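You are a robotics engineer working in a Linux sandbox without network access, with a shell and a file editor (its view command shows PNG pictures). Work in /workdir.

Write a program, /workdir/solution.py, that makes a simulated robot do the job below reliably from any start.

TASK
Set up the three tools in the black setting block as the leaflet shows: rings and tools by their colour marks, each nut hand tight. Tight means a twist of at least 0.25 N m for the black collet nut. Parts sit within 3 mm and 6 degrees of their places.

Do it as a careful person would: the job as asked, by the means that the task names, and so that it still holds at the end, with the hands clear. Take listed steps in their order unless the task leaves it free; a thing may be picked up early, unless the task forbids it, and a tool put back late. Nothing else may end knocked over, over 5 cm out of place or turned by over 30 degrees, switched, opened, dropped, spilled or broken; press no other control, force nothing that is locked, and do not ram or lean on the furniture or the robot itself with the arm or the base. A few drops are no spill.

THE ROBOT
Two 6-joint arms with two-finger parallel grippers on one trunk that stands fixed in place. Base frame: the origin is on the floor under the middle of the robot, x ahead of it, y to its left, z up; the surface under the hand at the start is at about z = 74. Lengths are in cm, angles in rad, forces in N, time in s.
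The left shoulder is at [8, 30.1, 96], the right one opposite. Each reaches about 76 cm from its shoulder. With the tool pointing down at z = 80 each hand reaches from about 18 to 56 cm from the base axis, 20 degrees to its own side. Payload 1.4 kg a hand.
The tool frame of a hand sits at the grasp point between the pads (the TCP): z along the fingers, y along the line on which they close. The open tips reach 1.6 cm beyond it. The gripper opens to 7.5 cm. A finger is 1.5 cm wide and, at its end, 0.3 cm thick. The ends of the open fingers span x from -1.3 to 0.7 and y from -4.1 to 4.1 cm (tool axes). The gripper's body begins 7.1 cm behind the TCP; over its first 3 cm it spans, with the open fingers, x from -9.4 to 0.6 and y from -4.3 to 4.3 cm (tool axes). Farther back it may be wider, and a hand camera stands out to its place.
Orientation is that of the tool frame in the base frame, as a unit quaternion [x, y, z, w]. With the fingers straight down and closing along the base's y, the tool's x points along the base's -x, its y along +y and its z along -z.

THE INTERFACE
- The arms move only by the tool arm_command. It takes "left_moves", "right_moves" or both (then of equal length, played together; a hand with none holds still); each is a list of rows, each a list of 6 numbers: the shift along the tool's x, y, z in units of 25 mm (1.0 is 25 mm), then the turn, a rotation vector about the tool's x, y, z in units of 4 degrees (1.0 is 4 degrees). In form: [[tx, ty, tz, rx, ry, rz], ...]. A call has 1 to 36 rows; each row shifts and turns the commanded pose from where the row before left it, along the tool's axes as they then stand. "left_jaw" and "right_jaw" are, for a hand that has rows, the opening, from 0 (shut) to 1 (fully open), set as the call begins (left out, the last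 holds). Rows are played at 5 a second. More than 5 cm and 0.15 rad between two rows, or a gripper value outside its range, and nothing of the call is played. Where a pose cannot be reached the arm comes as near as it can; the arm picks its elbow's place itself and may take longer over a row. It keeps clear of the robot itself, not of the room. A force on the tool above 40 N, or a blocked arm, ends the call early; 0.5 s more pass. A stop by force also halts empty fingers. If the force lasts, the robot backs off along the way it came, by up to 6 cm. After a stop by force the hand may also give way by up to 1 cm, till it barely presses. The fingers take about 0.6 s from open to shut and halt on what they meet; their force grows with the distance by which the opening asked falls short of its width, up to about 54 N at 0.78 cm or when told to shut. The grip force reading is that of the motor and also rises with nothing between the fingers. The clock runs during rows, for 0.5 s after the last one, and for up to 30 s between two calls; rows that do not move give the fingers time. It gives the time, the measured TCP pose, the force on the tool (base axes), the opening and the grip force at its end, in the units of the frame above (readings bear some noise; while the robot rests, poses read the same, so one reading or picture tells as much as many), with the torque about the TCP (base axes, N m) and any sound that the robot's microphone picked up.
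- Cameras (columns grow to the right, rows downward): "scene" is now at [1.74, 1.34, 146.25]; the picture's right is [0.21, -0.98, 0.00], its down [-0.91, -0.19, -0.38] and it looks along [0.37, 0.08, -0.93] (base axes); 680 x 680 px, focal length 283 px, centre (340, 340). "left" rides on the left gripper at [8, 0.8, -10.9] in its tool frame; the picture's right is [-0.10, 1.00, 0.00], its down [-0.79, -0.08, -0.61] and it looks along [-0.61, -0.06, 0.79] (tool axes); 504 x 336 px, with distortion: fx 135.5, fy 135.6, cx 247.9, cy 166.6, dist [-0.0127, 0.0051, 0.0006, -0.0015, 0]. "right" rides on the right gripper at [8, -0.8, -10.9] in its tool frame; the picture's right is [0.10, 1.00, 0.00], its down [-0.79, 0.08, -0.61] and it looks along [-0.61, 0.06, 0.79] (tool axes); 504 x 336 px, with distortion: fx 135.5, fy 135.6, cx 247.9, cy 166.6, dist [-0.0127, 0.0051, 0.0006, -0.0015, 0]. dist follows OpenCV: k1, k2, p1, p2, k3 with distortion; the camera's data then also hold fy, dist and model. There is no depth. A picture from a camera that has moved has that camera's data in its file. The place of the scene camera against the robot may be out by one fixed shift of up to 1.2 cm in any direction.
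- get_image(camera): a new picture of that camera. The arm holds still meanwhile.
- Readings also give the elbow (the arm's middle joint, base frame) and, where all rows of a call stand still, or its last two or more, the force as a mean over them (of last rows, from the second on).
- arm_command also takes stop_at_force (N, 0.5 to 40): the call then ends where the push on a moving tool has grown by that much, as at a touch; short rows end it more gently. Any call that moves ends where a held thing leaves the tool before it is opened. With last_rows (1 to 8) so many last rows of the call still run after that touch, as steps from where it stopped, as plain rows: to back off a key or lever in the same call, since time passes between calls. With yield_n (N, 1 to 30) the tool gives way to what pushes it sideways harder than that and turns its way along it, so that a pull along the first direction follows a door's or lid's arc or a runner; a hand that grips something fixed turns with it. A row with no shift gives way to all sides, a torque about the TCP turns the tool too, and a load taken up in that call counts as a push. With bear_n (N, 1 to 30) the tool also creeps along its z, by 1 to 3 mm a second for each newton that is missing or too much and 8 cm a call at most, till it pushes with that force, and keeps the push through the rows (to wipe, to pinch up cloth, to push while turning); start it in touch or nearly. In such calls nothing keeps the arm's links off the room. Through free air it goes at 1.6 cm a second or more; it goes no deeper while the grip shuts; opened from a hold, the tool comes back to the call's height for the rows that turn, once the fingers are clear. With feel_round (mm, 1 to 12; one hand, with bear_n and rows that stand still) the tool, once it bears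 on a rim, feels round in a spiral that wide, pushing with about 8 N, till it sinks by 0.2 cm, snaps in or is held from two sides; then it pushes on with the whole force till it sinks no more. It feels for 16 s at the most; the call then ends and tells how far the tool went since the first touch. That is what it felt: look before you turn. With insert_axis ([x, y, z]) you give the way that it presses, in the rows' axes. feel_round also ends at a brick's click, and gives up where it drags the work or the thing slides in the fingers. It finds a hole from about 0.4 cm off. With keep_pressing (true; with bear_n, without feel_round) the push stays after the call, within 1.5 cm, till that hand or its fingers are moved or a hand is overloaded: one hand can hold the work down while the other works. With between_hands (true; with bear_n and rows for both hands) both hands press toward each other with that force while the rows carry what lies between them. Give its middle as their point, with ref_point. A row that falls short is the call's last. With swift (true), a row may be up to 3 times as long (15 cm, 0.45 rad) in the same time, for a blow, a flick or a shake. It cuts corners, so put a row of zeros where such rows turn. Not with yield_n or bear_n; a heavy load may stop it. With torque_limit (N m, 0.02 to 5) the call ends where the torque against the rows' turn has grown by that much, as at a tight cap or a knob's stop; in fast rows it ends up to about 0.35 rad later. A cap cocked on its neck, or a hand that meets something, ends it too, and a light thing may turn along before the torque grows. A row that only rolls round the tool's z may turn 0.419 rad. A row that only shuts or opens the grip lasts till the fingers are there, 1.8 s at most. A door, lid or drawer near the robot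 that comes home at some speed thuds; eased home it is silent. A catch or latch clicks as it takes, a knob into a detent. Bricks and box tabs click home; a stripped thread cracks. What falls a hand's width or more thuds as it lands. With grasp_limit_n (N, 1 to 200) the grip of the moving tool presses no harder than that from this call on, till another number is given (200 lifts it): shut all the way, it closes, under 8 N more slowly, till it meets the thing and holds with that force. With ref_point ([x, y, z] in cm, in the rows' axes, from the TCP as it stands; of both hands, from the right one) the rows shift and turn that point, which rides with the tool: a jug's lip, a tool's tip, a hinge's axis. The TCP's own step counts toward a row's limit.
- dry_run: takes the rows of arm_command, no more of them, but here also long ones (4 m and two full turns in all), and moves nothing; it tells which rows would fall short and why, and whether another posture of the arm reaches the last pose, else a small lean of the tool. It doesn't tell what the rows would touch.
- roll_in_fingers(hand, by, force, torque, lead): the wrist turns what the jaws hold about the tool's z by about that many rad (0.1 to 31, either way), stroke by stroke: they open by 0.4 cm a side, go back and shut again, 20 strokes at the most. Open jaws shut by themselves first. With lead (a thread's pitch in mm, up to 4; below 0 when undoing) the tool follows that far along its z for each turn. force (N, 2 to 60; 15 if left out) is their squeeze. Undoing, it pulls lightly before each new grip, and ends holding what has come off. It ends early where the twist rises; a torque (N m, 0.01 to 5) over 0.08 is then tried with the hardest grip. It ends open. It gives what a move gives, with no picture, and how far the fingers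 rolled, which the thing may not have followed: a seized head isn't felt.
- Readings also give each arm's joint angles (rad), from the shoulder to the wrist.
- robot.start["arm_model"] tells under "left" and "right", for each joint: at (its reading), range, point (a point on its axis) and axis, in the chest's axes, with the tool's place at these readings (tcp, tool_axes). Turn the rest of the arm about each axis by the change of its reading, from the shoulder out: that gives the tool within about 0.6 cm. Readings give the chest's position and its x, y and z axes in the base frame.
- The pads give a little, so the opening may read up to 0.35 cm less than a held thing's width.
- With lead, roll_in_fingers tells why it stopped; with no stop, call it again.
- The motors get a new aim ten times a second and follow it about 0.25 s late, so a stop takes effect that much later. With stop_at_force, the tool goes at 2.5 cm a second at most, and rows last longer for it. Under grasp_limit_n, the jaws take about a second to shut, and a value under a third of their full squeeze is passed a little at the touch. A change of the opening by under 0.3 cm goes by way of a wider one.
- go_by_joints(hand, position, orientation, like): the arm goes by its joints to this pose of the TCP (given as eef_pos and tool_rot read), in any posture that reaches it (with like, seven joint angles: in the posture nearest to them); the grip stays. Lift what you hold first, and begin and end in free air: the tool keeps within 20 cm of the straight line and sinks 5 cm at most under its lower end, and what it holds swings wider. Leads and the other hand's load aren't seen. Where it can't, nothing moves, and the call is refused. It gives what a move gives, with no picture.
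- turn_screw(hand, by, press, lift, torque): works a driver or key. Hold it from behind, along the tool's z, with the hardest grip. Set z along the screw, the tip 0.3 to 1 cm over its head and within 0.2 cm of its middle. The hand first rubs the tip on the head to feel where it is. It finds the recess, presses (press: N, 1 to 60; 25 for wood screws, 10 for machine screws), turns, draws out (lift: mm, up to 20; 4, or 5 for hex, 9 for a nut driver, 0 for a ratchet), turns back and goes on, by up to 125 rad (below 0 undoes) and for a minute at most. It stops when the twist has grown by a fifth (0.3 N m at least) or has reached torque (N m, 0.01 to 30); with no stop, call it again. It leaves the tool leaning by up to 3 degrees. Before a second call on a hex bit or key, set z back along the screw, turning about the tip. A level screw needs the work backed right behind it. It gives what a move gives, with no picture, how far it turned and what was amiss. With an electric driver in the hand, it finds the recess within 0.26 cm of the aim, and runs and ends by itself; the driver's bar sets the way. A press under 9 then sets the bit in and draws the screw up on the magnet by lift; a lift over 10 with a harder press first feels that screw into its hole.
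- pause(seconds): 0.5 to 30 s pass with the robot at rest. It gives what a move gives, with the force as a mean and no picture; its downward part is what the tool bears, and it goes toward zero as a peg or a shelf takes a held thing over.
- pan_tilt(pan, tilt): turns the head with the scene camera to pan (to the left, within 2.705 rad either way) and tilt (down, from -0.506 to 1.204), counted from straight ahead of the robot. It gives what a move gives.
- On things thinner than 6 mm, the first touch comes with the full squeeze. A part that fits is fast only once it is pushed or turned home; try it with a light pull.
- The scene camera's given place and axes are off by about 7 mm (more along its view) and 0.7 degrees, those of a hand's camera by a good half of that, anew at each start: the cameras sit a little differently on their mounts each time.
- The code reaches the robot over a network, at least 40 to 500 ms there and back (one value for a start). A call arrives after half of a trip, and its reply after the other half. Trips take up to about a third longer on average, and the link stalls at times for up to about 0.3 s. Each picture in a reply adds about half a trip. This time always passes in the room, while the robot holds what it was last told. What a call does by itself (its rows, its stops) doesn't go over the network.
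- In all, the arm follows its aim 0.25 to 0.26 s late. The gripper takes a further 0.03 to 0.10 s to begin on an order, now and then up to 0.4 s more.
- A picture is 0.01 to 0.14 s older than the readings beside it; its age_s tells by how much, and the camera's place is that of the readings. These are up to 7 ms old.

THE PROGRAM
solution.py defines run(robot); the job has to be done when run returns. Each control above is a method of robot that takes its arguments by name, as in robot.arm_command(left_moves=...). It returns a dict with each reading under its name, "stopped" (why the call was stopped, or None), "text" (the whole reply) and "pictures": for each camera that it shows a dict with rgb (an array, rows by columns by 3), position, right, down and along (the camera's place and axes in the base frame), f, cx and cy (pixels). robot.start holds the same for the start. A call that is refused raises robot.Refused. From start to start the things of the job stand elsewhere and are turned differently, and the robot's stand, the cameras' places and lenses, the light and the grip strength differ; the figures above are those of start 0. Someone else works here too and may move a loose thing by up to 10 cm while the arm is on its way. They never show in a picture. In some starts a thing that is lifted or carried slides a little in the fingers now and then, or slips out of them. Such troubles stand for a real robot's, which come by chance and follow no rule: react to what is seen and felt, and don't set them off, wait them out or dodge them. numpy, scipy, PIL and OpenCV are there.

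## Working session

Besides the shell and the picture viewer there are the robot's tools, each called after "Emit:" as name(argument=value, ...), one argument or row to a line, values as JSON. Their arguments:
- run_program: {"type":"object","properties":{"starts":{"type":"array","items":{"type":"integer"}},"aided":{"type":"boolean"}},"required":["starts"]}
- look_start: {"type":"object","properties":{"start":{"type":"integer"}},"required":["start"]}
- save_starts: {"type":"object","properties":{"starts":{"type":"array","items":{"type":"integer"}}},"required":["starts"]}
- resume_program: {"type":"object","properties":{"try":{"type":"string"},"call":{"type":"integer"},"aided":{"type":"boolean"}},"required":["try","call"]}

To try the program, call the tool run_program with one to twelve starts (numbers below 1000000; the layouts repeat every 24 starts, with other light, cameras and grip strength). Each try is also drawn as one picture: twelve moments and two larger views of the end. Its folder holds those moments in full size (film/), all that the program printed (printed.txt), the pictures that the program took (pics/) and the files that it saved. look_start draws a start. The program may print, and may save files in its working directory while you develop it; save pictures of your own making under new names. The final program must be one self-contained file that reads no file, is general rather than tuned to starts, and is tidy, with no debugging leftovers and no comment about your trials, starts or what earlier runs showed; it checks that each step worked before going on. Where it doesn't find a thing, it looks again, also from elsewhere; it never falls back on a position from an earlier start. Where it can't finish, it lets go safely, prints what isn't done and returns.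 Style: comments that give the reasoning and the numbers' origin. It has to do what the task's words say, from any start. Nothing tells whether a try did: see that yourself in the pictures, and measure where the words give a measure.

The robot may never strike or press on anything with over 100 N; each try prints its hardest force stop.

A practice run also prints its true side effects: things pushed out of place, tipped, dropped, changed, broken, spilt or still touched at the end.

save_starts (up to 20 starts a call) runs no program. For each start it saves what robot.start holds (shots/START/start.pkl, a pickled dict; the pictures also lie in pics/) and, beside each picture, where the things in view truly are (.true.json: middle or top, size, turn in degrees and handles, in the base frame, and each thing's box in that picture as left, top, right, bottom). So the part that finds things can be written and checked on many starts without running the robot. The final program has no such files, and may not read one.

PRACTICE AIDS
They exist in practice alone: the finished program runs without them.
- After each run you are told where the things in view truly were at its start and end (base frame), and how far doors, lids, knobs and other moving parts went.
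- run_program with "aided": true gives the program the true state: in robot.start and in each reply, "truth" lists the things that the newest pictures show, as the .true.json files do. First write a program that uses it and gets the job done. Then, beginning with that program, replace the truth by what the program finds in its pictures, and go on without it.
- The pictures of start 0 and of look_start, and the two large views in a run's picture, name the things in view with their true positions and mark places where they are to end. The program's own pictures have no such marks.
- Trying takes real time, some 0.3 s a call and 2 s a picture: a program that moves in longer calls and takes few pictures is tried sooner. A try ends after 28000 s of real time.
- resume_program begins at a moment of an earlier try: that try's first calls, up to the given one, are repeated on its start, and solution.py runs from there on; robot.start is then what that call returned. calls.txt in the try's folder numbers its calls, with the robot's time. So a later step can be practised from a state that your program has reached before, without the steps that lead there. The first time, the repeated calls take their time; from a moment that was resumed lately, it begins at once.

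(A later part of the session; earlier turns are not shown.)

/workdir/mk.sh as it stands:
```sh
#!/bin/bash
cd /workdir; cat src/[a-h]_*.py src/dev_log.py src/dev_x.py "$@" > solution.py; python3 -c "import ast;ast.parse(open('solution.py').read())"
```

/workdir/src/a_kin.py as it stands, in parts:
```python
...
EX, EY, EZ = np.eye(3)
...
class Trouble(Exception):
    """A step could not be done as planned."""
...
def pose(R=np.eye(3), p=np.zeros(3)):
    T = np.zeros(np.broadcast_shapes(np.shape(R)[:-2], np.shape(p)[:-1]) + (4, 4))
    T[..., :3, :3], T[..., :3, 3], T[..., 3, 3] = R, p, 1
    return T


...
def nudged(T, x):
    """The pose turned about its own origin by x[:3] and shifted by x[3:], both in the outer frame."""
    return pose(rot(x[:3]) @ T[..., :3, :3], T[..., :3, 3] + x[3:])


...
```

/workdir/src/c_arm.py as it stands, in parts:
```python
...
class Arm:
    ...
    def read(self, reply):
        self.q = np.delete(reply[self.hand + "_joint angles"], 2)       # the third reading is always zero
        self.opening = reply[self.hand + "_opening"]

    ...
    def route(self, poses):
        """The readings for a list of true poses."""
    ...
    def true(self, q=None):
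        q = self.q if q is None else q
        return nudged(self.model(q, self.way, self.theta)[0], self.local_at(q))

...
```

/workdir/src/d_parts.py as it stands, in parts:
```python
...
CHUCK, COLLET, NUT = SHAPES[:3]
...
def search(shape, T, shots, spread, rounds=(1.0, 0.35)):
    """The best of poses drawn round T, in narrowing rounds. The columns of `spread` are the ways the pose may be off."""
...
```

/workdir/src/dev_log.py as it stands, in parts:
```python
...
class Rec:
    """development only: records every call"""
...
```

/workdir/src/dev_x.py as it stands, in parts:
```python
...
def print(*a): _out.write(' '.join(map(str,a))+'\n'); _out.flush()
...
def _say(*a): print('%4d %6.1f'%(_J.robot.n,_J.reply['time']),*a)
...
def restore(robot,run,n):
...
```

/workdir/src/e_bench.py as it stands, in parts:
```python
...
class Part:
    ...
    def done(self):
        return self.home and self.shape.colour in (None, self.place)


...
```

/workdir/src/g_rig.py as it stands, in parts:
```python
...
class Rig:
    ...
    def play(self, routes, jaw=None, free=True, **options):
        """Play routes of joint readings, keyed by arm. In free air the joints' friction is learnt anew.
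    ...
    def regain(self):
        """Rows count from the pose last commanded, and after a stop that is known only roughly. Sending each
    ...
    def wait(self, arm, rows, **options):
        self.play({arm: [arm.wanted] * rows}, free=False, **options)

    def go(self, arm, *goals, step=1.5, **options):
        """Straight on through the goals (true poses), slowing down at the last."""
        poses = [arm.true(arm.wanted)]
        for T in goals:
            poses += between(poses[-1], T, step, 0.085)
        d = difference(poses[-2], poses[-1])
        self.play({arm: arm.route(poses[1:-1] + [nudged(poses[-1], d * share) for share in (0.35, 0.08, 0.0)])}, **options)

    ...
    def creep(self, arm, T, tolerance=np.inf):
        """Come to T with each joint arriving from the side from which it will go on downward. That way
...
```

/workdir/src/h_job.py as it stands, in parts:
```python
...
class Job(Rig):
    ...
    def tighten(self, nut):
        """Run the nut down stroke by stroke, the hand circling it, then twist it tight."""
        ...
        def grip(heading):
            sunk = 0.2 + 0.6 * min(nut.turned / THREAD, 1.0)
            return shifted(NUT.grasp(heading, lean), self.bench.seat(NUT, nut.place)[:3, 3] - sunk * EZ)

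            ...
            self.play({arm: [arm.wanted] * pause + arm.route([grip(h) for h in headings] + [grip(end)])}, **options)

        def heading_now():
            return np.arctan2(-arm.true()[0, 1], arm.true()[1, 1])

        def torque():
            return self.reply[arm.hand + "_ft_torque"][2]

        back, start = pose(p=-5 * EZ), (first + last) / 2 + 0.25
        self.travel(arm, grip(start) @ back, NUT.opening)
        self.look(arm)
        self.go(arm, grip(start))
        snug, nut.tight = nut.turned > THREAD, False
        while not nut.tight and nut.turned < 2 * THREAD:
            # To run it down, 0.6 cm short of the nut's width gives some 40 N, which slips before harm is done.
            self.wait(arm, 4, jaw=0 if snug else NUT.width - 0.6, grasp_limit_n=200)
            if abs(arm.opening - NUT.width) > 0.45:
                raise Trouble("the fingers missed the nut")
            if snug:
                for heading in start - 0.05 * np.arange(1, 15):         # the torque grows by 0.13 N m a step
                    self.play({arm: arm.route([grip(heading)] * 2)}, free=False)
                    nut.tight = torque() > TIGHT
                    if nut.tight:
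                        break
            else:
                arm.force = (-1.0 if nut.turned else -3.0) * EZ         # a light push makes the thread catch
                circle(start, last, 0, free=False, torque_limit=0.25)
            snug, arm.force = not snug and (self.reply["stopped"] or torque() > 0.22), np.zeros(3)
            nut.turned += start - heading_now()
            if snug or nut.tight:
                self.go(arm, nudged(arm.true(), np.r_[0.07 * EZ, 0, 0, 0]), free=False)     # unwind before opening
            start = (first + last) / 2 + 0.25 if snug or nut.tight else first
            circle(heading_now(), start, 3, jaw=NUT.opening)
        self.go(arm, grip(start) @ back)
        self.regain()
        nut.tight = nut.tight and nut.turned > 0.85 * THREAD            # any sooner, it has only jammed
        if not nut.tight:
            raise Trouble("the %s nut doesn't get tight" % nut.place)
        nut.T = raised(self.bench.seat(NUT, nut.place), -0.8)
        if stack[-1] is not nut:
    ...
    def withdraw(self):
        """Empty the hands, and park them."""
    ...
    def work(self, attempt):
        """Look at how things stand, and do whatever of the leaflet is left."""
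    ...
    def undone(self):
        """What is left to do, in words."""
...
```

```bash
cd /workdir && cp old/final_040.py solution.py && md5sum solution.py; cat src/c_arm.py
```

```text
25e06590839ba435fd9ce41c9890c476  solution.py


# ---------------------------------------------------------------------------------------------
# The hands

OPEN = 7.5
# Edges of the left hand as its camera sees them (the right hand is the mirror image), triangulated at
# several openings: which finger (0: the motor behind them), two ends, the way out along y, points.
# A finger's y counts outward from its pad.
HAND_EDGES = ((-1, (0.58, 0.28, 1.20), (0.56, 0.60, -0.51), 1, 6), (-1, (0.59, 0.63, -1.07), (0.59, 2.17, -4.73), 1, 14),
              (1, (0.56, 0.31, 1.22), (0.57, 0.61, -0.48), 1, 6), (1, (0.57, 0.67, -1.06), (0.57, 1.83, -3.84), 1, 10),
              (-1, (-1.18, 0.0, 0.84), (-3.73, 0.12, -2.12), -1, 14), (1, (-1.15, 0.0, 0.84), (-3.64, 0.14, -2.02), -1, 14),
              (0, (-3.70, 2.65, -10.06), (-3.76, 2.72, -13.51), 1, 8),
              (0, (-3.76, -2.75, -10.09), (-3.73, -2.75, -13.52), -1, 8))
# A finger's sections from the tip back: z, how far it reaches along -x, its thickness. Its front is at x = 0.6.
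FINGER = ((1.6, 0.9, 0.3), (0.4, 1.55, 0.45), (-0.8, 2.6, 0.7), (-2.0, 3.65, 1.1), (-3.3, 4.8, 1.65),
          (-4.6, 9.4, 2.2), (-6.0, 9.4, 2.9))


def hand_outline(hand, opening):
    outline = Outline()
    for finger, a, b, out, n in HAND_EDGES:
        mirror, slide = np.array([1, (finger or 1) * SIDE[hand], 1]), abs(finger) * opening / 2 * EY
        outline.line((a + slide) * mirror, (b + slide) * mirror, n, out * EY * mirror, DARK)
    return outline


def hand_pieces(opening):
    """Corners of the convex pieces of a hand that its own camera sees, in tool axes."""
    pieces = [np.array([(x, s * (opening / 2 + y), z) for z, back, thick in FINGER[k:k + 2]
                        for x in (0.6, -back) for y in (0, thick)])
              for s in (1, -1) for k in range(len(FINGER) - 1)]
    for (x0, x1), half, (z0, z1) in (((-1.0, 0.6), 4.0, (-7.1, -5.8)), ((-9.4, 0.0), 4.4, (-8.5, -7.0)),
                                     ((-7.0, -2.5), 2.8, (-15.5, -8.5))):
        pieces.append(np.array([(x, y, z) for x in (x0, x1) for y in (-half, half) for z in (z0, z1)]))
    return pieces


def hand_balls(hand, opening):
    """Balls (x, y, z, radius) that enclose a hand and its wrist. Those behind the fingers are 0.5 cm oversize."""
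    z, back, thick = np.array(FINGER)[::-1].T
    balls = [(9.0, 0.8 * SIDE[hand], -12.2, 2.5), (-CRANK, 0, -12.0, 4.3), (-CRANK, 0, -HAND, 5.5), (-CRANK, 0, -20.0, 5.5)]
    balls += [(x, 0, -12.5, 1.7) for x in (1.0, 3.5, 6.0)]
    balls += [(x, y, -7.4, 2.1) for x in (-8.0, -CRANK, -0.8) for y in (-3, 0, 3)]
    for level in np.arange(1.35, -6.0, -0.7):
        reach, radius = np.interp(level, z, back), max(np.interp(level, z, thick) / 2, 0.25)
        balls += [(x, s * (opening / 2 + radius), level, radius) for s in (1, -1)
                  for x in np.linspace(0.6 - radius, radius - reach, int(reach / (radius + 0.6)) + 2)]
    return np.array(balls)


# ---------------------------------------------------------------------------------------------
# What an arm's readings truly mean

# Unknowns of one arm and their spread: six joint offsets, the backlash of six joints, and a turn and
# shift each of the shoulder and of the tool. The shoulder's shift takes up the scene camera's error too.
ARM_SPREAD = np.r_[[0.035] * 6, [0.002] * 6, [0.02] * 3, [1.5] * 3, [0.01] * 3, [0.2] * 3]
# What these leave unexplained is about 0.2 degrees and 0.7 mm at the tool, and changes with the posture.
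LOCAL_SPREAD = np.r_[[0.0035] * 3, [0.07] * 3]
# Friction lets each joint rest this far behind its command (rad), measured by stepping to and fro.
PLAY = np.radians([0.25, 0.75, 0.7, 0.5, 0.45, 0.4])
STIFFNESS = np.array([80.0, 80.0, 80.0, 10.0, 10.0, 10.0])             # N m per rad, from the sag under a chuck


def lever(point):
    """Carries a small turn and shift (see `nudged`) to a place that lies `point` away."""
    A = np.eye(6)
    A[3:, :3] = np.cross(np.eye(3), point).T
    return A


def between(A, B, step, turn):
    """Poses on the straight way from A (left out) to B."""
    d = difference(B, A)
    n = int(max(np.linalg.norm(d[3:]) / step, np.linalg.norm(d[:3]) / turn)) + 1
    return [nudged(A, d * k / n) for k in range(1, n + 1)]


def reading(reply, hand):
    return pose(Rotation.from_quat(reply[hand + "_tool_rot"]).as_matrix(), reply[hand + "_eef_pos"])


class Arm:
    def __init__(self, hand, start):
        self.hand = hand
        self.shoulder = pose(p=SHOULDER[hand])
        self.aim = reading(start, hand)
        self.mount = self.given_mount = inv(self.aim) @ Shot(start["pictures"][hand]).C
        self.theta, self.covariance = np.zeros(24), np.diag(ARM_SPREAD ** 2)
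        self.sightings = []
        self.way = np.zeros(6)                # -1 to 1: the way each joint last moved
        self.bias, self.play = np.zeros(6), PLAY.copy()
        self.force, self.exerted = np.zeros(3), np.zeros(3)             # asked of the hand, and so far ramped up
        self.part, self.hold = None, None     # what the hand holds, and its pose in tool axes
        self.widths = None                    # the least and the most that it can measure between the pads
        self.taken = None                     # the pose and place that it came from, and the tool's pose there
        self.failed = []                      # tool poses at which a grasp has come to nothing
        self.read(start)
        self.wanted, self.local, self.local_q = self.q, np.zeros(6), self.q

    def read(self, reply):
        self.q = np.delete(reply[self.hand + "_joint angles"], 2)       # the third reading is always zero
        self.opening = reply[self.hand + "_opening"]

    def read_off(self, shot):
        """The arm may creep on by a few mm after a call. A picture's given pose tells the readings of its own time."""
        q = inverse(self.hand, shot.C @ inv(self.given_mount))
        self.q = q if np.abs(q - self.q).max() < 0.1 else self.q

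    def holds(self, margin):
        return self.widths[0] - margin < self.opening < self.widths[1] + margin

    def stretch(self, q, force):
        """How far each joint's spring is stretched when the hand exerts this force."""
        points, axes, T = chain(self.hand, q)
        return np.moveaxis(np.cross(axes, T[..., :3, 3] - points) @ force, 0, -1) / 100 / STIFFNESS

    def sag(self, q, force):
        """The stretch of all joints together. An arm that ends a call of rows 0.21 rad behind its command
        counts as blocked, and then drops by all that it was led."""
        return np.abs(self.stretch(q, force)).sum(axis=-1)

    def target(self, way):
        """The pose to command for the wanted readings. Each joint is led by its sag, by its play in this way,
        and by the stretch that gives the force asked of the hand."""
        lead = self.bias + self.play * way + self.stretch(self.wanted, self.exerted)
        return forward(self.hand, np.clip(self.wanted + lead, Q_LOW, Q_HIGH))

    def commands(self, route):
        """Commanded poses, from the present one on, for as much of a route as one call holds. That much is
        taken off the route."""
        poses = [self.aim]
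        while route and len(poses) < 33:
            self.way = np.clip(self.way + (route[0] - self.wanted) / 0.0015, -1, 1)
            self.exerted = self.exerted + np.clip(self.force - self.exerted, -2.0, 2.0)    # 2 N a row is gentle
            self.wanted = route.pop(0)
            poses += between(poses[-1], self.target(self.way), 4.8, 0.145)      # just within a row's limits
        return poses

    def route(self, poses):
        """The readings for a list of true poses."""
        route, way, last = [], self.way, self.wanted
        for T in poses:
            q = self.joints(T, way)
            if not (np.all(q > Q_LOW) and np.all(q < Q_HIGH)):
                raise Trouble("a pose lies beyond the %s arm's reach" % self.hand)
            way = np.clip(way + (q - last) / 0.0015, -1, 1)
            last = self.joints(T, way)
            route.append(q if np.isnan(last).any() else last)
            last = route[-1]
        return route

    def feel_friction(self):
        """After a move in free air, put what each joint fell short down to its sag and its play."""
        short = (self.wanted - self.q) * (np.abs(self.way) > 0.99)
        self.bias = np.clip(self.bias + 0.75 * short, -0.045, 0.045)
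        self.play = np.clip(self.play + 0.15 * short * self.way, 0.4 * PLAY, 2 * PLAY)
        self.wanted = self.q

    def ends(self, theta):
        base = self.shoulder @ pose(rot(theta[12:15]), theta[15:18]) @ inv(self.shoulder)
        return base, pose(rot(theta[18:21]), theta[21:24])

    def model(self, q, way, theta):
        """The tool's true pose by the model, and how it changes with the unknowns."""
        points, axes, T = chain(self.hand, q + theta[:6] + theta[6:12] * way)
        base, tool = self.ends(theta)
        T, points, axes = base @ T @ tool, apply(base, points), axes @ base[:3, :3].T
        joints = np.hstack([axes, np.cross(axes, T[:3, 3] - points)]).T
        return T, np.hstack([joints, joints * way, lever(T[:3, 3] - points[0]), np.kron(np.eye(2), T[:3, :3])])

    def local_at(self, q):
        """The last picture's leftover error holds for postures within about 0.4 rad of its own."""
        return self.local * np.exp(-np.sum((q - self.local_q) ** 2) / 0.4 ** 2)

    def true(self, q=None):
        q = self.q if q is None else q
        return nudged(self.model(q, self.way, self.theta)[0], self.local_at(q))

    def roughly(self, q):
        """True poses for a stack of readings, to within 2 mm."""
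        base, tool = self.ends(self.theta)
        return base @ forward(self.hand, q + self.theta[:6]) @ tool

    def forearm(self, q):
        """Four points on the outer half of the forearm, for a stack of readings."""
        elbow, wrist = chain(self.hand, q + self.theta[:6])[0][2:4]
        return apply(self.ends(self.theta)[0], np.linspace(elbow, wrist, 7)[3:])

    def joints(self, T, way=0.0):
        """The readings at which the tool truly stands at T; NaN beyond the arm's length."""
        base, tool = self.ends(self.theta)
        offsets = self.theta[:6] + self.theta[6:12] * way
        q = inverse(self.hand, inv(base) @ T @ inv(tool)) - offsets
        if T.ndim == 2 and not np.isnan(q).any():
            q = inverse(self.hand, inv(base) @ nudged(T, -self.local_at(q)) @ inv(tool)) - offsets
        return q

    def camera(self):
        """The belief about the camera's pose, and its covariance."""
        J, T = self.model(self.q, self.way, self.theta)[1], self.true()
        A = lever(T[:3, :3] @ self.mount[:3, 3])
        return T @ self.mount, A @ (J @ self.covariance @ J.T + np.diag((1.5 * LOCAL_SPREAD) ** 2)) @ A.T

    def learn(self, C, covariance):
        """Take in a measured camera pose, and fit the unknowns anew to all that has been measured."""
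        T = C @ inv(self.mount)
        A = lever(T[:3, 3] - C[:3, 3])
        local = np.diag(LOCAL_SPREAD ** 2)
        self.sightings = self.sightings[:8] + self.sightings[8:][-50:]  # the first ones span the whole bench
        self.sightings.append((self.q, self.way.copy(), T, np.linalg.inv(A @ covariance @ A.T + local)))
        for _ in range(2):
            H, g = np.diag(ARM_SPREAD ** -2.0), -self.theta / ARM_SPREAD ** 2
            for q, way, seen, information in self.sightings:
                predicted, J = self.model(q, way, self.theta)
                r = difference(seen, predicted)
                weight = 1 / (1 + r @ information @ r / 30) if len(self.sightings) > 8 else 1.0
                H += weight * J.T @ information @ J
                g += weight * J.T @ information @ r
            self.covariance = np.linalg.inv(H)
            self.theta = self.theta + self.covariance @ g
        left_over = difference(T, self.model(self.q, self.way, self.theta)[0])
        self.local, self.local_q = local @ self.sightings[-1][3] @ left_over, self.q
```

```bash
cd /workdir && grep -n -i "nut" src/d_parts.py | cut -c1-220; grep -n "def grasp" -A14 src/d_parts.py; grep -n "def best_stroke" -A40 src/f_plan.py; grep -n "def leeway" -A12 src/*.py | cut -c1-200
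```

```text
162:    Shape("collet nut", "nut",
172:CHUCK, COLLET, NUT = SHAPES[:3]
173:STEPS = ("chuck", "ring", "collet", "nut", "tool")                       # the leaflet's order
71:    def grasp(self, heading, lean):
72-        """The tool's pose in the axes of the standing part."""
73-        R = attitude(heading, lean)
74-        return pose(R, np.multiply.outer(self.tip - (R[..., 2, :] @ self.tips.T).min(axis=-1), EZ) - R @ self.pad)
75-
76-    def side_grasp(self, R):
77-        """The tool's pose in the axes of the lying part, given its axes there. The fingertips end on the bench at most."""
78-        height, tilt, waist = self.lying
79-        up = about(1, np.radians(tilt))[2]
80-        lowest = height + waist * up[2] + (up @ R @ self.tips.T).min(axis=-1)
81-        return pose(R, waist * EZ - R @ self.pad + np.multiply.outer(np.maximum(0.05 - lowest, 0), up))
82-
83-    def circle(self, r, z, spacing):
84-        P = r * ring_of(int(2 * np.pi * r / spacing) + 1) + z * EZ
85-        P[:, 1] = np.clip(P[:, 1], -self.flats, self.flats)
339:def best_stroke(arms, foot, space, leans):
340-    """The arm, the lean, and the first and last heading with which a nut can be turned furthest at a time."""
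341-    strokes = []
342-    for arm in arms:
343-        grips = shifted(NUT.grasp(HEADINGS, leans[:, None]), foot)
344-        for lean, costs in zip(leans, strain(arm, grips, 0.5, space, NUT.opening)):
345-            for k in range(len(HEADINGS)):
346-                n = int(np.cumprod(costs[k:k + 19] < 2.6).sum())
347-                if n > 3:
348-                    strokes.append((n - 2 * costs[k:k + n].mean(), arm, lean, HEADINGS[k + n - 1], HEADINGS[k]))
349-    if not strokes:
350-        raise Trouble("no arm can turn the nut")
351-    return max(strokes, key=lambda stroke: stroke[0])[1:]
src/a_kin.py:138:def leeway(q):
src/a_kin.py-139-    """How far a posture is from the nearest joint's end (rad); negative where out of reach. The wrist
src/a_kin.py-140-    whips round near its ends."""
src/a_kin.py-141-    low = np.maximum(Q_LOW, (-9, -9, STRETCHED, -9, 0.25, -9))
src/a_kin.py-142-    high = np.minimum(Q_HIGH, (9, 9, 2.65, 9, np.pi - 0.25, 9))         # folded further, the arm meets its shoulder
src/a_kin.py-143-    return np.nan_to_num(np.minimum(q - low, high - q).min(axis=-1), nan=-1.0)
```

```bash
cd /workdir && python3 - <<'E'
import re,glob,numpy as np
# per tighten: hand height (estimated) at the last steps, and the least opening
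rows=[]
for f in sorted(glob.glob('/workdir/runs/0[234]*/out.txt')):
    cur=None
    for l in open(f,errors='ignore'):
        if 'TIGHTEN' in l: cur=dict(f=f.split('/')[-2],n=l.split()[0],z=[],op=[],M=[],xy=[],lean=None)
        m=re.search(r'stroke (\w+) \[\s*(\S+)',l)
        if m and cur: cur['hand'],cur['lean']=m.group(1),float(m.group(2))
        m=re.search(r'turn Mz\s*(\S+) op (\S+) head (\S+) F \[([^\]]*)\] true-est \[([^\]]*)\]',l)
        if m and cur:
            v=[float(x) for x in m.group(5).split()]
            cur['z'].append(v[2]);cur['xy'].append(v[:2]);cur['op'].append(float(m.group(2)));cur['M'].append(float(m.group(1)))
        if 'TIGHT after' in l and cur and len(cur['z'])>2: rows.append(cur); cur=None
for name,sel in (('first',lambda r:len(r['z'])>16),('again',lambda r:len(r['z'])<=16)):
    R=[r for r in rows if sel(r)]
    z=np.array([r['z'][-2] for r in R]); op=np.array([min(r['op']) for r in R])
    print(name,len(R),'z pct',np.percentile(z,[0,5,25,50,75,95,100]),'op',np.percentile(op,[0,5,50]),'leans',np.unique([r['lean'] for r in R],return_counts=True))
    for r in sorted(R,key=lambda r:r['z'][-2])[:6]: print('  ',r['f'],r['n'],r['hand'],r['lean'],r['z'][-7:],r['op'][-2],r['M'][-7:])
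E
```

```text
first 119 z pct [-7.64   1.559  1.805  1.97   2.135  2.471  2.79 ] op [4.02 4.03 4.05] leans (array([ 0., 10., 18., 25., 30., 33., 36., 39., 42., 45., 48., 51., 54.,
       57.]), array([ 2, 20, 17,  2,  6,  3,  7,  5,  8,  5,  5,  7, 10, 22]))
   031_start189 148 left 18.0 [-7.59, -7.57, -7.57, -7.57, -7.62, -7.64, -7.57] 4.07 [0.05, 0.12, 0.37, 0.44, 0.52, 0.64, -0.12]
   030_start186 331 right 45.0 [1.43, 1.39, 1.45, 1.44, 1.38, 1.41, 1.45] 4.03 [0.1, 0.21, 0.32, 0.36, 0.47, 0.58, -0.11]
   027_start161 544 right 57.0 [1.47, 1.42, 1.46, 1.39, 1.36, 1.44, 1.37] 4.03 [-0.03, 0.1, 0.3, 0.3, 0.41, 0.59, -0.11]
   032_start173 401 right 45.0 [1.49, 1.54, 1.47, 1.44, 1.52, 1.47, 1.42] 4.07 [-0.01, 0.13, 0.17, 0.29, 0.4, 0.61, -0.12]
   035_start255 442 left 57.0 [1.57, 1.58, 1.52, 1.65, 1.55, 1.53, 1.59] 4.02 [-0.02, 0.14, 0.19, 0.32, 0.42, 0.57, -0.1]
   030_start173 463 left 51.0 [1.89, 1.62, 1.58, 1.66, 1.59, 1.55, 1.63] 4.05 [-0.13, -0.07, 0.1, 0.17, 0.29, 0.58, -0.09]
again 119 z pct [1.28  1.519 1.695 1.86  1.96  2.225 2.32 ] op [4.03 4.03 4.05] leans (array([10., 18., 30., 42., 45., 48., 51., 54., 57.]), array([ 1,  1,  1, 80, 14,  3,  3,  6, 10]))
   027_start161 502 left 42.0 [1.32, 1.33, 1.26, 1.28, 1.32, 1.28, 1.3] 4.03 [-0.01, 0.21, 0.31, 0.36, 0.47, 0.71, -0.11]
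   020_start50 466 right 42.0 [1.41, 1.33, 1.36, 1.41, 1.42, 1.39] 4.06 [0.07, 0.17, 0.33, 0.54, 0.69, -0.1]
   030_start183 664 left 54.0 [1.33, 1.29, 1.25, 1.33, 1.26, 1.43, 1.32] 4.03 [0.15, 0.37, 0.38, 0.4, 0.5, 0.74, -0.14]
   030_start186 523 right 42.0 [1.55, 1.47, 1.55, 1.45, 1.56] 4.05 [0.1, 0.16, 0.44, 0.58, -0.08]
   044_start301 464 right 42.0 [1.53, 1.53, 1.44, 1.49, 1.54, 1.48, 1.49] 4.04 [0.14, 0.32, 0.32, 0.39, 0.55, 0.64, -0.11]
   027_start153 541 right 42.0 [1.45, 1.5, 1.5, 1.47, 1.53, 1.51, 1.52] 4.03 [0.11, 0.39, 0.5, 0.45, 0.54, 0.62, -0.08]
```

```bash
cd /workdir && sed -n 22,75p src/d_parts.py | cut -c1-200; sed -n 160,171p src/d_parts.py | cut -c1-220; grep -n "def strain" -A28 src/f_plan.py | cut -c1-200; grep -n "STRETCHED" src/a_kin.py | head -3
```

```text
        shot.materials = np.stack([
            np.zeros_like(light),
            ramp(abs(blue), 0.22, 0.09) * ramp(abs(red - 0.07), 0.25, 0.12) * ramp(light, -1.0, -0.5)
            * ramp(light, 0.5, 0.25),
            ramp(light, -0.3, -1.0) * ramp(abs(red - 0.12), 0.45, 0.3) * ramp(abs(blue + 0.15), 0.55, 0.35),
            ramp(blue, -0.35, -0.6) * warm,
            ramp(red, 0.35, 0.7) * ramp(blue, -0.7, -0.4),
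            ramp(blue, -0.45, -0.8) * warm,
            ramp(red, 0.0, -0.35) * ramp(blue, 0.0, -0.2),
            ramp(abs(blue + 0.3), 0.17, 0.09) * ramp(abs(red - 0.2), 0.12, 0.06) * ramp(light, -1.1, -0.7)], axis=-1)
    return shot.materials


class Shape:
    """A turned part. Its profile runs from the foot up the outside and down the bore, as (radius,
    height, material up to the next corner); it was measured in close pictures. `tip` is how far above
    the foot the fingertips end, `seat` the foot's height over the bench in its place, and `gates`
    the heights at which it may catch on the way there. `lying` is for a part that has toppled: the height
    of its foot's middle, the tilt of its axis, and how far from the foot its widest part can be gripped.
    `sure` is the evidence from which it counts as seen: between what it gives and what other things give."""

    FINE = 0.025

    def __init__(self, name, step, profile, width, tip, seat, gates, lying, sure,
                 weight=0.5, squeeze=40, colour=None, flats=np.inf):
        self.name, self.step, self.colour, self.flats, self.sure = name, step, colour, flats, sure
        self.width, self.tip, self.seat, self.gates, self.lying = width, tip, seat, gates, lying
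        self.weight, self.squeeze = weight, squeeze                     # N
        self.corners = np.array([corner[:2] for corner in profile])
        self.material = np.array([MATERIALS.index(corner[2]) for corner in profile] + [NOTHING])
        self.radius, self.height = self.corners.max(axis=0)
        self.opening = width + 2.0
        self.slim = self.height > 6 * width                             # these stand only in the tool stand
        self.hover = max(self.height - tip + 1.5, 3.5)                  # from this far up the fingers clear its top
        # The part's axis crosses the pads 0.7 cm from their ends, or 1.1 cm where the part is big enough.
        self.pad = np.array([-0.1, 0, 0.9 if self.height < 5 else 0.5])
        self.tips = np.array([(x, 0, z) for z, back, _ in FINGER[:3] for x in (0.6, -back)]) - self.pad
        self.sides = list(zip(self.corners, np.roll(self.corners, -1, axis=0)))
        self.normals = unit(np.array([(b[1] - a[1], a[0] - b[0]) for a, b in self.sides]))
        # The section as a picture: each cell inside holds the number of the nearest side.
        grid = np.stack(np.meshgrid(np.arange(0, self.radius + 0.1, self.FINE),
                                    np.arange(0, self.height + 0.1, self.FINE)), axis=-1)
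        inside = cv2.fillPoly(np.zeros(grid.shape[:2], np.uint8), [np.round(self.corners / self.FINE).astype(np.int32)], 1)
        away = [np.linalg.norm(a + np.clip((grid - a) @ (b - a) / np.sum((b - a) ** 2), 0.02, 0.98)[..., None] * (b - a)
                               - grid, axis=-1) + 9 * (a[0] == b[0] == 0) for a, b in self.sides]
        self.section = np.where(inside, np.argmin(away, axis=0), NOTHING)
        self.skin = np.vstack([self.circle(*(a + (b - a) * share), 0.35) for a, b in self.sides
                               for share in np.linspace(0, 1, int(np.linalg.norm(b - a) / 0.5) + 1, endpoint=False)])

    def grasp(self, heading, lean):
        """The tool's pose in the axes of the standing part."""
        R = attitude(heading, lean)
        return pose(R, np.multiply.outer(self.tip - (R[..., 2, :] @ self.tips.T).min(axis=-1), EZ) - R @ self.pad)

          [(0.55, 0, "mirror"), (0.9, 0, "mirror"), (1.25, 2.5, "mirror"), (1.2, 3.1, "grey"), (1.05, 3.4, "grey"),
           (0.58, 3.35, "dark")], 2.5, 2.05, 8.4, (10.8,), (0.85, 82, 2.9), 0.38),
    Shape("collet nut", "nut",
          [(1.6, 0, "dark"), (2.1, 0, "dark"), (2.1, 1.8, "dark"), (1.95, 1.85, "dark"), (1.87, 2.3, "dark"),
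           (0.9, 2.3, "dark"), (0.9, 1.8, "dark"), (1.6, 1.8, "dark")], 4.2, 0.45, 10.75, (11.8,), (2.1, 90, 1.2), 0.31, 1.0),
    tool("twist drill", "red", [(0.58, 5.55, "gold"), (0.48, 11.1, "gold"), (0, 11.4, "gold")], 1.2, (0.58, 90)),
    tool("countersink", "yellow", [(0.58, 5.7, "dark"), (1.2, 6.1, "dark"), (1.25, 7.2, "dark"), (0, 8.5, "dark")],
         2.5, (0.55, 83)),
    tool("edge finder", "green", [(0.58, 5.65, "dark"), (0.85, 5.7, "dark"), (0.85, 8.6, "dark"), (0.2, 8.8, "mirror"),
                                  (0.2, 10.4, "mirror"), (0.4, 10.8, "mirror"), (0, 11.2, "mirror")], 1.7, (0.55, 87)),
] + [Shape(c + " ring", "ring", [(2.1, 0, c), (2.65, 0, c), (2.6, 1.36, c), (2.12, 1.4, c)],
           5.3, 0.2, 6.8, (10.8, 9.1), (2.65, 90, 0.7), 0.33, 0.1, 35, c) for c in COLOURS]
17:def strain(arm, T, rise, space, opening):
18-    """A cost for each tool pose, also to be reached from `rise` above. It grows near the joints' ends, with a
19-    bent wrist and near other things. It is infinite where the pose can't be had or one finger is below the other."""
20-    level, costs = abs(T[..., 2, 1]) < 0.08, np.full(T.shape[:-2], np.inf)
21-    T = T[level]
22-    q = arm.joints(T)
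23-    room = np.minimum(leeway(q), leeway(arm.joints(raised(T, rise))) + 0.03)
24-    gap = np.full(room.shape, -9.0)
25-    gap[room > 0.06] = clearance(arm, q[room > 0.06], hand_balls(arm.hand, opening), space)
26-    cost = (6 * np.maximum(0.35 - room, 0) + 4 * np.maximum(1.4 - gap, 0) ** 2
27-            + 0.5 * (q[..., 4] - np.pi / 2) ** 2 + 0.1 * q[..., 5] ** 2)
28-    costs[level] = np.where(gap > -0.4, cost, np.inf)                  # the balls are oversize by that much
29-    return costs
30-
31-
32-def spins(shape):
33-    """The turns about its axis that leave a part the same, in steps of HEADINGS."""
34-    return (0, len(HEADINGS) // 2) if shape is CHUCK else range(len(HEADINGS))
35-
36-
37-def rise_over(shape, goal):
38-    """How high over its goal a part is brought before it is lowered."""
39-    return max(shape.gates[0] - shape.seat + 1.8, shape.hover) if goal[2, 3] > TABLE + 0.7 else shape.hover
40-
41-
42-def skewed(shape, T, skew):
43-    """A lying part's pose once pads that close askew have turned it about its waist."""
44-    waist = pose(p=shape.lying[2] * EZ)
45-    return nudged(T @ waist, np.r_[skew * EZ, 0, 0, 0]) @ inv(waist)
135:STRETCHED, STRETCHED_LADEN = FORE_RISE + 0.38, FORE_RISE + 0.55
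141:    low = np.maximum(Q_LOW, (-9, -9, STRETCHED, -9, 0.25, -9))
```

```bash
cd /workdir && cat ed.py | head -20 && python3 - <<'E'
import sys; sys.path.insert(0,'/workdir')
p='/workdir/src/h_job.py'; s=open(p).read()
def sub(a,b):
    global s
    assert s.count(a)==1,a
    s=s.replace(a,b)
sub('''        back, start = pose(p=-5 * EZ), (first + last) / 2 + 0.25
''','''        def check_grip():
            if abs(arm.opening - NUT.width) > 0.45:
                self.wait(arm, 3, jaw=NUT.opening)                      # they may have shut on the tool
                self.regain()
                raise Trouble("the fingers have missed or lost the nut")

        back, start = pose(p=-5 * EZ), (first + last) / 2 + 0.25
''')
sub('''            # To run it down, 0.6 cm short of the nut's width gives some 40 N, which slips before harm is done.
            self.wait(arm, 4, jaw=0 if snug else NUT.width - 0.6, grasp_limit_n=200)
            if abs(arm.opening - NUT.width) > 0.45:
                raise Trouble("the fingers missed the nut")
''','''            if snug:                          # friction may leave the fingers 0.7 cm high, where a hard twist drives them off
                self.creep(arm, grip(start), 0.2)
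            # To run it down, 0.6 cm short of the nut's width gives some 40 N, which slips before harm is done.
            self.wait(arm, 4, jaw=0 if snug else NUT.width - 0.6, grasp_limit_n=200)
            check_grip()
''')
sub('''                    self.play({arm: arm.route([grip(heading)] * 2)}, free=False)
''','''                    self.play({arm: arm.route([grip(heading)] * 2)}, free=False, torque_limit=1.0)
                    check_grip()
''')
sub('''            nut.turned += start - heading_now()
            if snug or nut.tight:
                self.go(arm, nudged(arm.true(), np.r_[0.07 * EZ, 0, 0, 0]), free=False)     # unwind before opening
''','''            wound = start - heading_now()
            nut.turned += wound
            if snug or nut.tight:             # unwind before opening, but not past the stroke's start, where the reach may end
                self.go(arm, nudged(arm.true(), np.r_[np.clip(wound, 0, 0.07) * EZ, 0, 0, 0]), free=False)
''')
open(p,'w').write(s)
E
ls runs/044_start301/ck_* | tr '\n' ' '; ls src; cat src/exp16.py; ls src/exp1[0-5].py >/dev/null 2>&1 && cat src/exp15.py
```

```text
def sub(path, a, b, n=1):
    path='/workdir/src/'+path; s=open(path).read(); assert s.count(a)==n,(path,a[:60],s.count(a)); open(path,'w').write(s.replace(a,b))
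def cut(path, a, b, new):
    path='/workdir/src/'+path; s=open(path).read(); assert s.count(a)==1,(path,a,s.count(a)); i=s.index(a); j=s.index(b,i+1) if b else len(s); open(path,'w').write(s[:i]+new+s[j:])
runs/044_start301/ck_109.pkl runs/044_start301/ck_118.pkl runs/044_start301/ck_128.pkl runs/044_start301/ck_137.pkl runs/044_start301/ck_147.pkl runs/044_start301/ck_156.pkl runs/044_start301/ck_166.pkl runs/044_start301/ck_176.pkl runs/044_start301/ck_187.pkl runs/044_start301/ck_197.pkl runs/044_start301/ck_205.pkl runs/044_start301/ck_215.pkl runs/044_start301/ck_226.pkl runs/044_start301/ck_23.pkl runs/044_start301/ck_268.pkl runs/044_start301/ck_278.pkl runs/044_start301/ck_286.pkl runs/044_start301/ck_33.pkl runs/044_start301/ck_340.pkl runs/044_start301/ck_350.pkl runs/044_start301/ck_361.pkl runs/044_start301/ck_403.pkl runs/044_start301/ck_412.pkl runs/044_start301/ck_423.pkl runs/044_start301/ck_43.pkl runs/044_start301/ck_435.pkl runs/044_start301/ck_443.pkl runs/044_start301/ck_453.pkl runs/044_start301/ck_464.pkl runs/044_start301/ck_480.pkl runs/044_start301/ck_494.pkl runs/044_start301/ck_508.pkl runs/044_start301/ck_52.pkl runs/044_start301/ck_65.pkl runs/044_start301/ck_74.pkl runs/044_start301/ck_84.pkl runs/044_start301/ck_93.pkl a_kin.py
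b_see.py
c_arm.py
d_parts.py
dev_log.py
dev_x.py
e_bench.py
exp1.py
exp10.py
exp11.py
exp12.py
exp13.py
exp14.py
exp15.py
exp16.py
exp17.py
exp2.py
exp3.py
exp4.py
exp5.py
exp6.py
exp7.py
exp8.py
exp9.py
f_plan.py
g_rig.py
h_job.py
STEPS_ALL=STEPS
class _Stop(Exception): pass
_do=Job.do
def _do1(job,step):
    _do(job,step); job.withdraw(); raise _Stop("stop after chucks")
Job.do=_do1

def run(robot):
    robot=Rec(robot); R,N=_FROM; job=restore(robot,R,N)
    try:
        ends=Righter.ends
        Righter.ends=lambda s,c:list(s.stood_up([0]))
        for nut in [p for p in job.bench.parts if p.shape is NUT][:2]:
            nut.T=moved(NUT,nut.T,np.r_[np.pi*EY,0,0,0])
            for _ in range(5):
                if nut.T[2,2]>.9: break
                m=planner_for(job.bench,job.arms,nut).toward('red')
                if job.fetch(m): job.put(m.arm,m.goal,m.place)
            _say('FLIPPED',[(t['centre'],t['tilt']) for t in robot.truth if 'collet nut' in t['name']])
        Righter.ends=ends
        for nut in [p for p in job.bench.parts if p.shape is NUT]:
            pl=Planner(job.bench,job.arms,nut)
            for lean in (0.2,0.45,0.7):
                m=pl.move(pl.from_here+20*(LEANS[:,None]-lean)**2,nut.T,None)
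                job.travel(m.arm,raised(m.grip(),3.5),m.opening); job.look(m.arm); _say('LOOKED',nut.T[:3,3])
        job.withdraw(); job.survey(0); job.do('nut')
    except Trouble as t: print('Looking again',t)
    except Exception: print(_tb.format_exc())
    _print('ended')
```

```bash
cd /workdir && cat > src/exp18.py <<'E'

def run(robot):
    robot=Rec(robot); job=restore(robot,'044_start301',464)
    nuts=[p for p in job.bench.parts if p.shape is NUT]
    try:
        for _ in range(2):
            for nut in nuts: job.tighten(nut)
        for nut in nuts:
            for high in (0.8,1.1):
                NUT.tip=0.45+high; _say('NOTE high',high,nut.place)
                try: job.tighten(nut)
                except Trouble as t:
                    print('Looking again',t); NUT.tip=0.45; job.withdraw(); job.tighten(nut); break
                finally: NUT.tip=0.45
        job.work(1); job.withdraw(); _say('END',job.undone())
    except Exception: print(_tb.format_exc())
    _print('ended')
E
./mk.sh src/exp18.py
```

```text
(no output)
```

Emit:
resume_program(
  try="044_start301",
  call=464,
  aided=true,
)

```text
start 301: the program ran to its end; ended at 1773 s after 291 calls; force stops 0; side effects: none; picture: runs/051_start301/film.png
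truly, at the start (base frame, cm): bare collet chuck middle [32.9, 39.0, 78.9], turned -43.0 degrees; red marker ring middle [33.2, 21.8, 74.7], turned -9.0 degrees; spring collet middle [39.6, -1.8, 75.7], turned -62.0 degrees; twist drill middle [53.0, -32.6, 80.2], turned 3.0 degrees; bare collet chuck middle [56.5, 16.5, 78.9], turned 171.0 degrees; yellow marker ring middle [41.5, 11.9, 74.7], turned 61.0 degrees; spring collet middle [40.7, 3.0, 75.7], turned 92.0 degrees; countersink middle [28.9, -28.6, 78.3], turned -171.0 degrees; bare collet chuck middle [50.0, 27.0, 78.9], turned -14.0 degrees; green marker ring middle [48.0, 36.2, 74.7], turned -97.0 degrees; spring collet middle [33.0, -13.1, 75.7], turned 170.0 degrees; edge finder middle [52.7, -27.1, 80.1], turned 3.0 degrees; black collet nut middle [41.1, -10.0, 75.2], turned -134.0 degrees; black collet nut middle [27.0, -13.6, 75.2], turned 52.0 degrees; black collet nut middle [34.6, -29.5, 75.2], turned 68.0 degrees; square flange middle [37.9, -45.1, 74.8], turned -95.0 degrees
truly, at the end (base frame, cm): bare collet chuck middle [49.4, 13.9, 79.9], turned -90.0 degrees; red marker ring middle [49.3, 13.9, 81.5], turned -7.0 degrees; twist drill middle [49.3, 13.9, 88.1], turned 53.0 degrees; bare collet chuck middle [49.4, 3.9, 79.9], turned 90.0 degrees; yellow marker ring middle [49.4, 3.9, 81.5], turned 31.0 degrees; countersink middle [49.4, 3.9, 86.7], turned -121.0 degrees; bare collet chuck middle [49.4, -6.1, 79.9], turned -90.0 degrees; green marker ring middle [49.4, -6.1, 81.5], turned -146.0 degrees; edge finder middle [49.5, -6.1, 88.0], turned 43.0 degrees; black collet nut middle [49.4, 3.9, 85.1], turned -138.0 degrees; black collet nut middle [49.4, 13.9, 85.1], turned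 79.0 degrees; black collet nut middle [49.4, -6.1, 85.1], turned -34.0 degrees; aluminium gripper finger middle [33.9, 57.9, 77.1], turned -90.0 degrees; blue gripper cover middle [44.9, 56.9, 75.6], turned -90.0 degrees; aluminium gripper finger middle [33.9, 50.9, 77.1], turned -90.0 degrees; toothed steel jaw middle [33.9, 69.0, 76.2], turned -90.0 degrees
truly, parts that move: white box inner wall turns from 90 (shut) to 0 (open) degrees: 0 at the start, 0 to 0 on the way, 0 at the end
ended
```

```bash
cd /workdir && cp old/final_040.py solution.py; R=$(ls runs | tail -1); echo $R; cat > t93.py <<'E'
import re,sys
# one line per tightening: creep result, hand height, torque readings
for run in sys.argv[1:]:
    line=None
    for l in open('/workdir/runs/%s/out.txt'%run,errors='ignore'):
        if 'TIGHTEN' in l:
            if line: print(line)
            line=' '.join(l.split()[::3]); M=[]
        elif line is not None:
            m=re.search(r'turn Mz\s*(\S+) op (\S+) head (\S+) F \[([^\]]*)\] true-est \[([^\]]*)\]',l)
            if m: M.append((float(m.group(1)),float(m.group(2)),float(m.group(5).split()[2]),sum(float(x)**2 for x in m.group(4).split())**.5))
            elif 'stroke' in l: line+=' '+re.sub(r'\s+',' ',l.split('stroke')[1])
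            elif 'crept' in l: line+='crept'+re.sub(r'\s+',' ',l.split('crept')[1]); M=[]
            elif 'TIGHT after' in l or 'Looking' in l:
                print(line,'M',[m[0] for m in M],'z',M and M[0][2],'op',M and min(m[1] for m in M),'F %.0f'%max([m[3] for m in M]+[0]),'|',l[12:32].strip() if 'TIGHT' in l else l.strip()[:90]); line=None
        if 'NOTE high' in l or 'Error' in l or ' END' in l: print(l.strip())
E
python3 t93.py $R; grep -a "##" runs/$R/out.txt | cut -c1-140
```

```text
051_start301
0 green  right [ 42. 120. -60.] crept 2 [ 0.04 0.08 -0.03]  M [-0.01, 0.06, 0.3, 0.4, 0.39, 0.51, 0.64, -0.1] z 1.91 op 4.04 F 7 | TIGHT after 1477 t
18 yellow  left [ 42. 50. -70.] crept 4 [-0.04 -0.01 -0.17]  M [-0.01, 0.11, 0.41, 0.61, -0.1] z 2.1 op 4.08 F 4 | TIGHT after 1488 t
36 red  left [ 42. 70. -110.] crept 1 [ 0.03 -0.05 -0.07]  M [-0.1, 0.09, 0.39, 0.62, -0.14] z 1.91 op 4.04 F 6 | TIGHT after 1474 t
50 green  right [ 42. 120. -60.] crept 2 [-0.02 -0.05 -0.36]  M [0.03, 0.16, 0.4, 0.52, 0.53, 0.6, -0.16] z 2.23 op 4.06 F 9 | TIGHT after 1488 t
68 yellow  left [ 42. 50. -70.] crept 2 [-0.14 0.11 -0.03]  M [-0.02, 0.17, 0.47, 0.86, -0.07] z 1.93 op 4.06 F 7 | TIGHT after 1494 t
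84 red  left [ 42. 70. -110.] crept 2 [ 0. -0.1 0.14]  M [0.05, 0.21, 0.55, 0.97, -0.09] z 1.81 op 4.03 F 7 | TIGHT after 1479 t
99 1426.3 NOTE high 0.8 green
99 green  right [ 42. 120. -60.] crept 1 [ 0.01 -0.17 -0.07]  M [0.1, 0.11, 0.45, 0.51, 0.42, 0.47, 0.48, 0.64, -0.15] z 1.23 op 4.03 F 4 | TIGHT after 1505 t
118 1462.3 NOTE high 1.1 green
118 green  right [ 42. 110. -60.] crept 1 [0.09 0.13 0.06]  M [0.07, 0.16, 0.55, 0.58, -0.09] z 0.73 op 3.78 F 4 | TIGHT after 1510 t
132 1483.0 NOTE high 0.8 yellow
132 yellow  left [ 42. 40. -70.] crept 2 [ 0.14 -0.11 0.16]  M [-0.02, 0.14, 0.45, 0.45, 0.42, 0.37, 0.55, 0.66, -0.09] z 1.0 op 4.03 F 5 | TIGHT after 1511 t
152 1522.1 NOTE high 1.1 yellow
152 yellow  left [ 42. 40. -70.] crept 2 [ 0.03 -0.08 0.22]  M [-0.06, 0.16, 0.45, 0.71, -0.1] z 0.7 op 3.77 F 6 | TIGHT after 1516 t
167 1545.8 NOTE high 0.8 red
167 red  left [ 42. 70. -110.] crept 2 [-0.03 -0.1 0.07]  M [-0.01, 0.13, 0.62, -0.18] z 1.22 op 4.04 F 7 | TIGHT after 1483 t
181 1569.5 NOTE high 1.1 red
181 red  left [ 42. 70. -110.] crept 2 [-0.01 0.02 0.03]  M [-0.03, 0.17, 0.45, 0.31, 0.43, 0.18, 0.06] z 0.89 op 3.74 F 4 | Looking again the fingers have missed or lost the nut
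199 red  left [ 42. 70. -110.] crept 3 [0.01 0.09 0.18]  M [-0.02, 0.32, 0.57, -0.13] z 1.75 op 4.04 F 8 | TIGHT after 1486 t
235 green  right [ 42. 120. -60.] crept 3 [ 0.02 -0.08 -0.08]  M [0.03, 0.16, 0.49, 0.53, 0.34, 0.4, 0.47, 0.49, 0.62, -0.09] z 2.1 op 4.06 F 5 | TIGHT after 1530 t
257 yellow  left [ 42. 50. -70.] crept 2 [-0.07 0.09 -0.28]  M [-0.04, 0.11, 0.44, 0.57, -0.08] z 2.14 op 4.07 F 7 | TIGHT after 1522 t
273 red  left [ 42. 70. -110.] crept 2 [-0.09 0.02 -0.12]  M [0.04, 0.36, 0.51, 0.7, -0.04] z 1.97 op 4.06 F 5 | TIGHT after 1491 t
291 1773.2 END []
```

```bash
cd /workdir && cat src/[a-h]_*.py > solution.py && cp solution.py old/final_052.py && cp -r src old/src_052 && md5sum solution.py && diff old/final_040.py solution.py; python3 -m pyflakes solution.py 2>&1 | head; awk '{ if (length($0)>m) m=length($0) } END {print "longest line", m}' solution.py; grep -n -i "truth\|pickle\|open(" solution.py | head
```

```text
7ea5706984f8be7a6178b3a617d0cbf8  solution.py
1890a1891,1896
>         def check_grip():
>             if abs(arm.opening - NUT.width) > 0.45:
>                 self.wait(arm, 3, jaw=NUT.opening)                      # they may have shut on the tool
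>                 self.regain()
>                 raise Trouble("the fingers have missed or lost the nut")
> 
1896a1903,1904
>             if snug:                          # friction may leave the fingers 0.7 cm high, where a hard twist drives them off
>                 self.creep(arm, grip(start), 0.2)
1899,1900c1907
<             if abs(arm.opening - NUT.width) > 0.45:
<                 raise Trouble("the fingers missed the nut")
---
>             check_grip()
1903c1910,1911
<                     self.play({arm: arm.route([grip(heading)] * 2)}, free=False)
---
>                     self.play({arm: arm.route([grip(heading)] * 2)}, free=False, torque_limit=1.0)
>                     check_grip()
1911,1913c1919,1922
<             nut.turned += start - heading_now()
<             if snug or nut.tight:
<                 self.go(arm, nudged(arm.true(), np.r_[0.07 * EZ, 0, 0, 0]), free=False)     # unwind before opening
---
>             wound = start - heading_now()
>             nut.turned += wound
>             if snug or nut.tight:             # unwind before opening, but not past the stroke's start, where the reach may end
>                 self.go(arm, nudged(arm.true(), np.r_[np.clip(wound, 0, 0.07) * EZ, 0, 0, 0]), free=False)
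python3.13: No module named pyflakes
longest line 127
```

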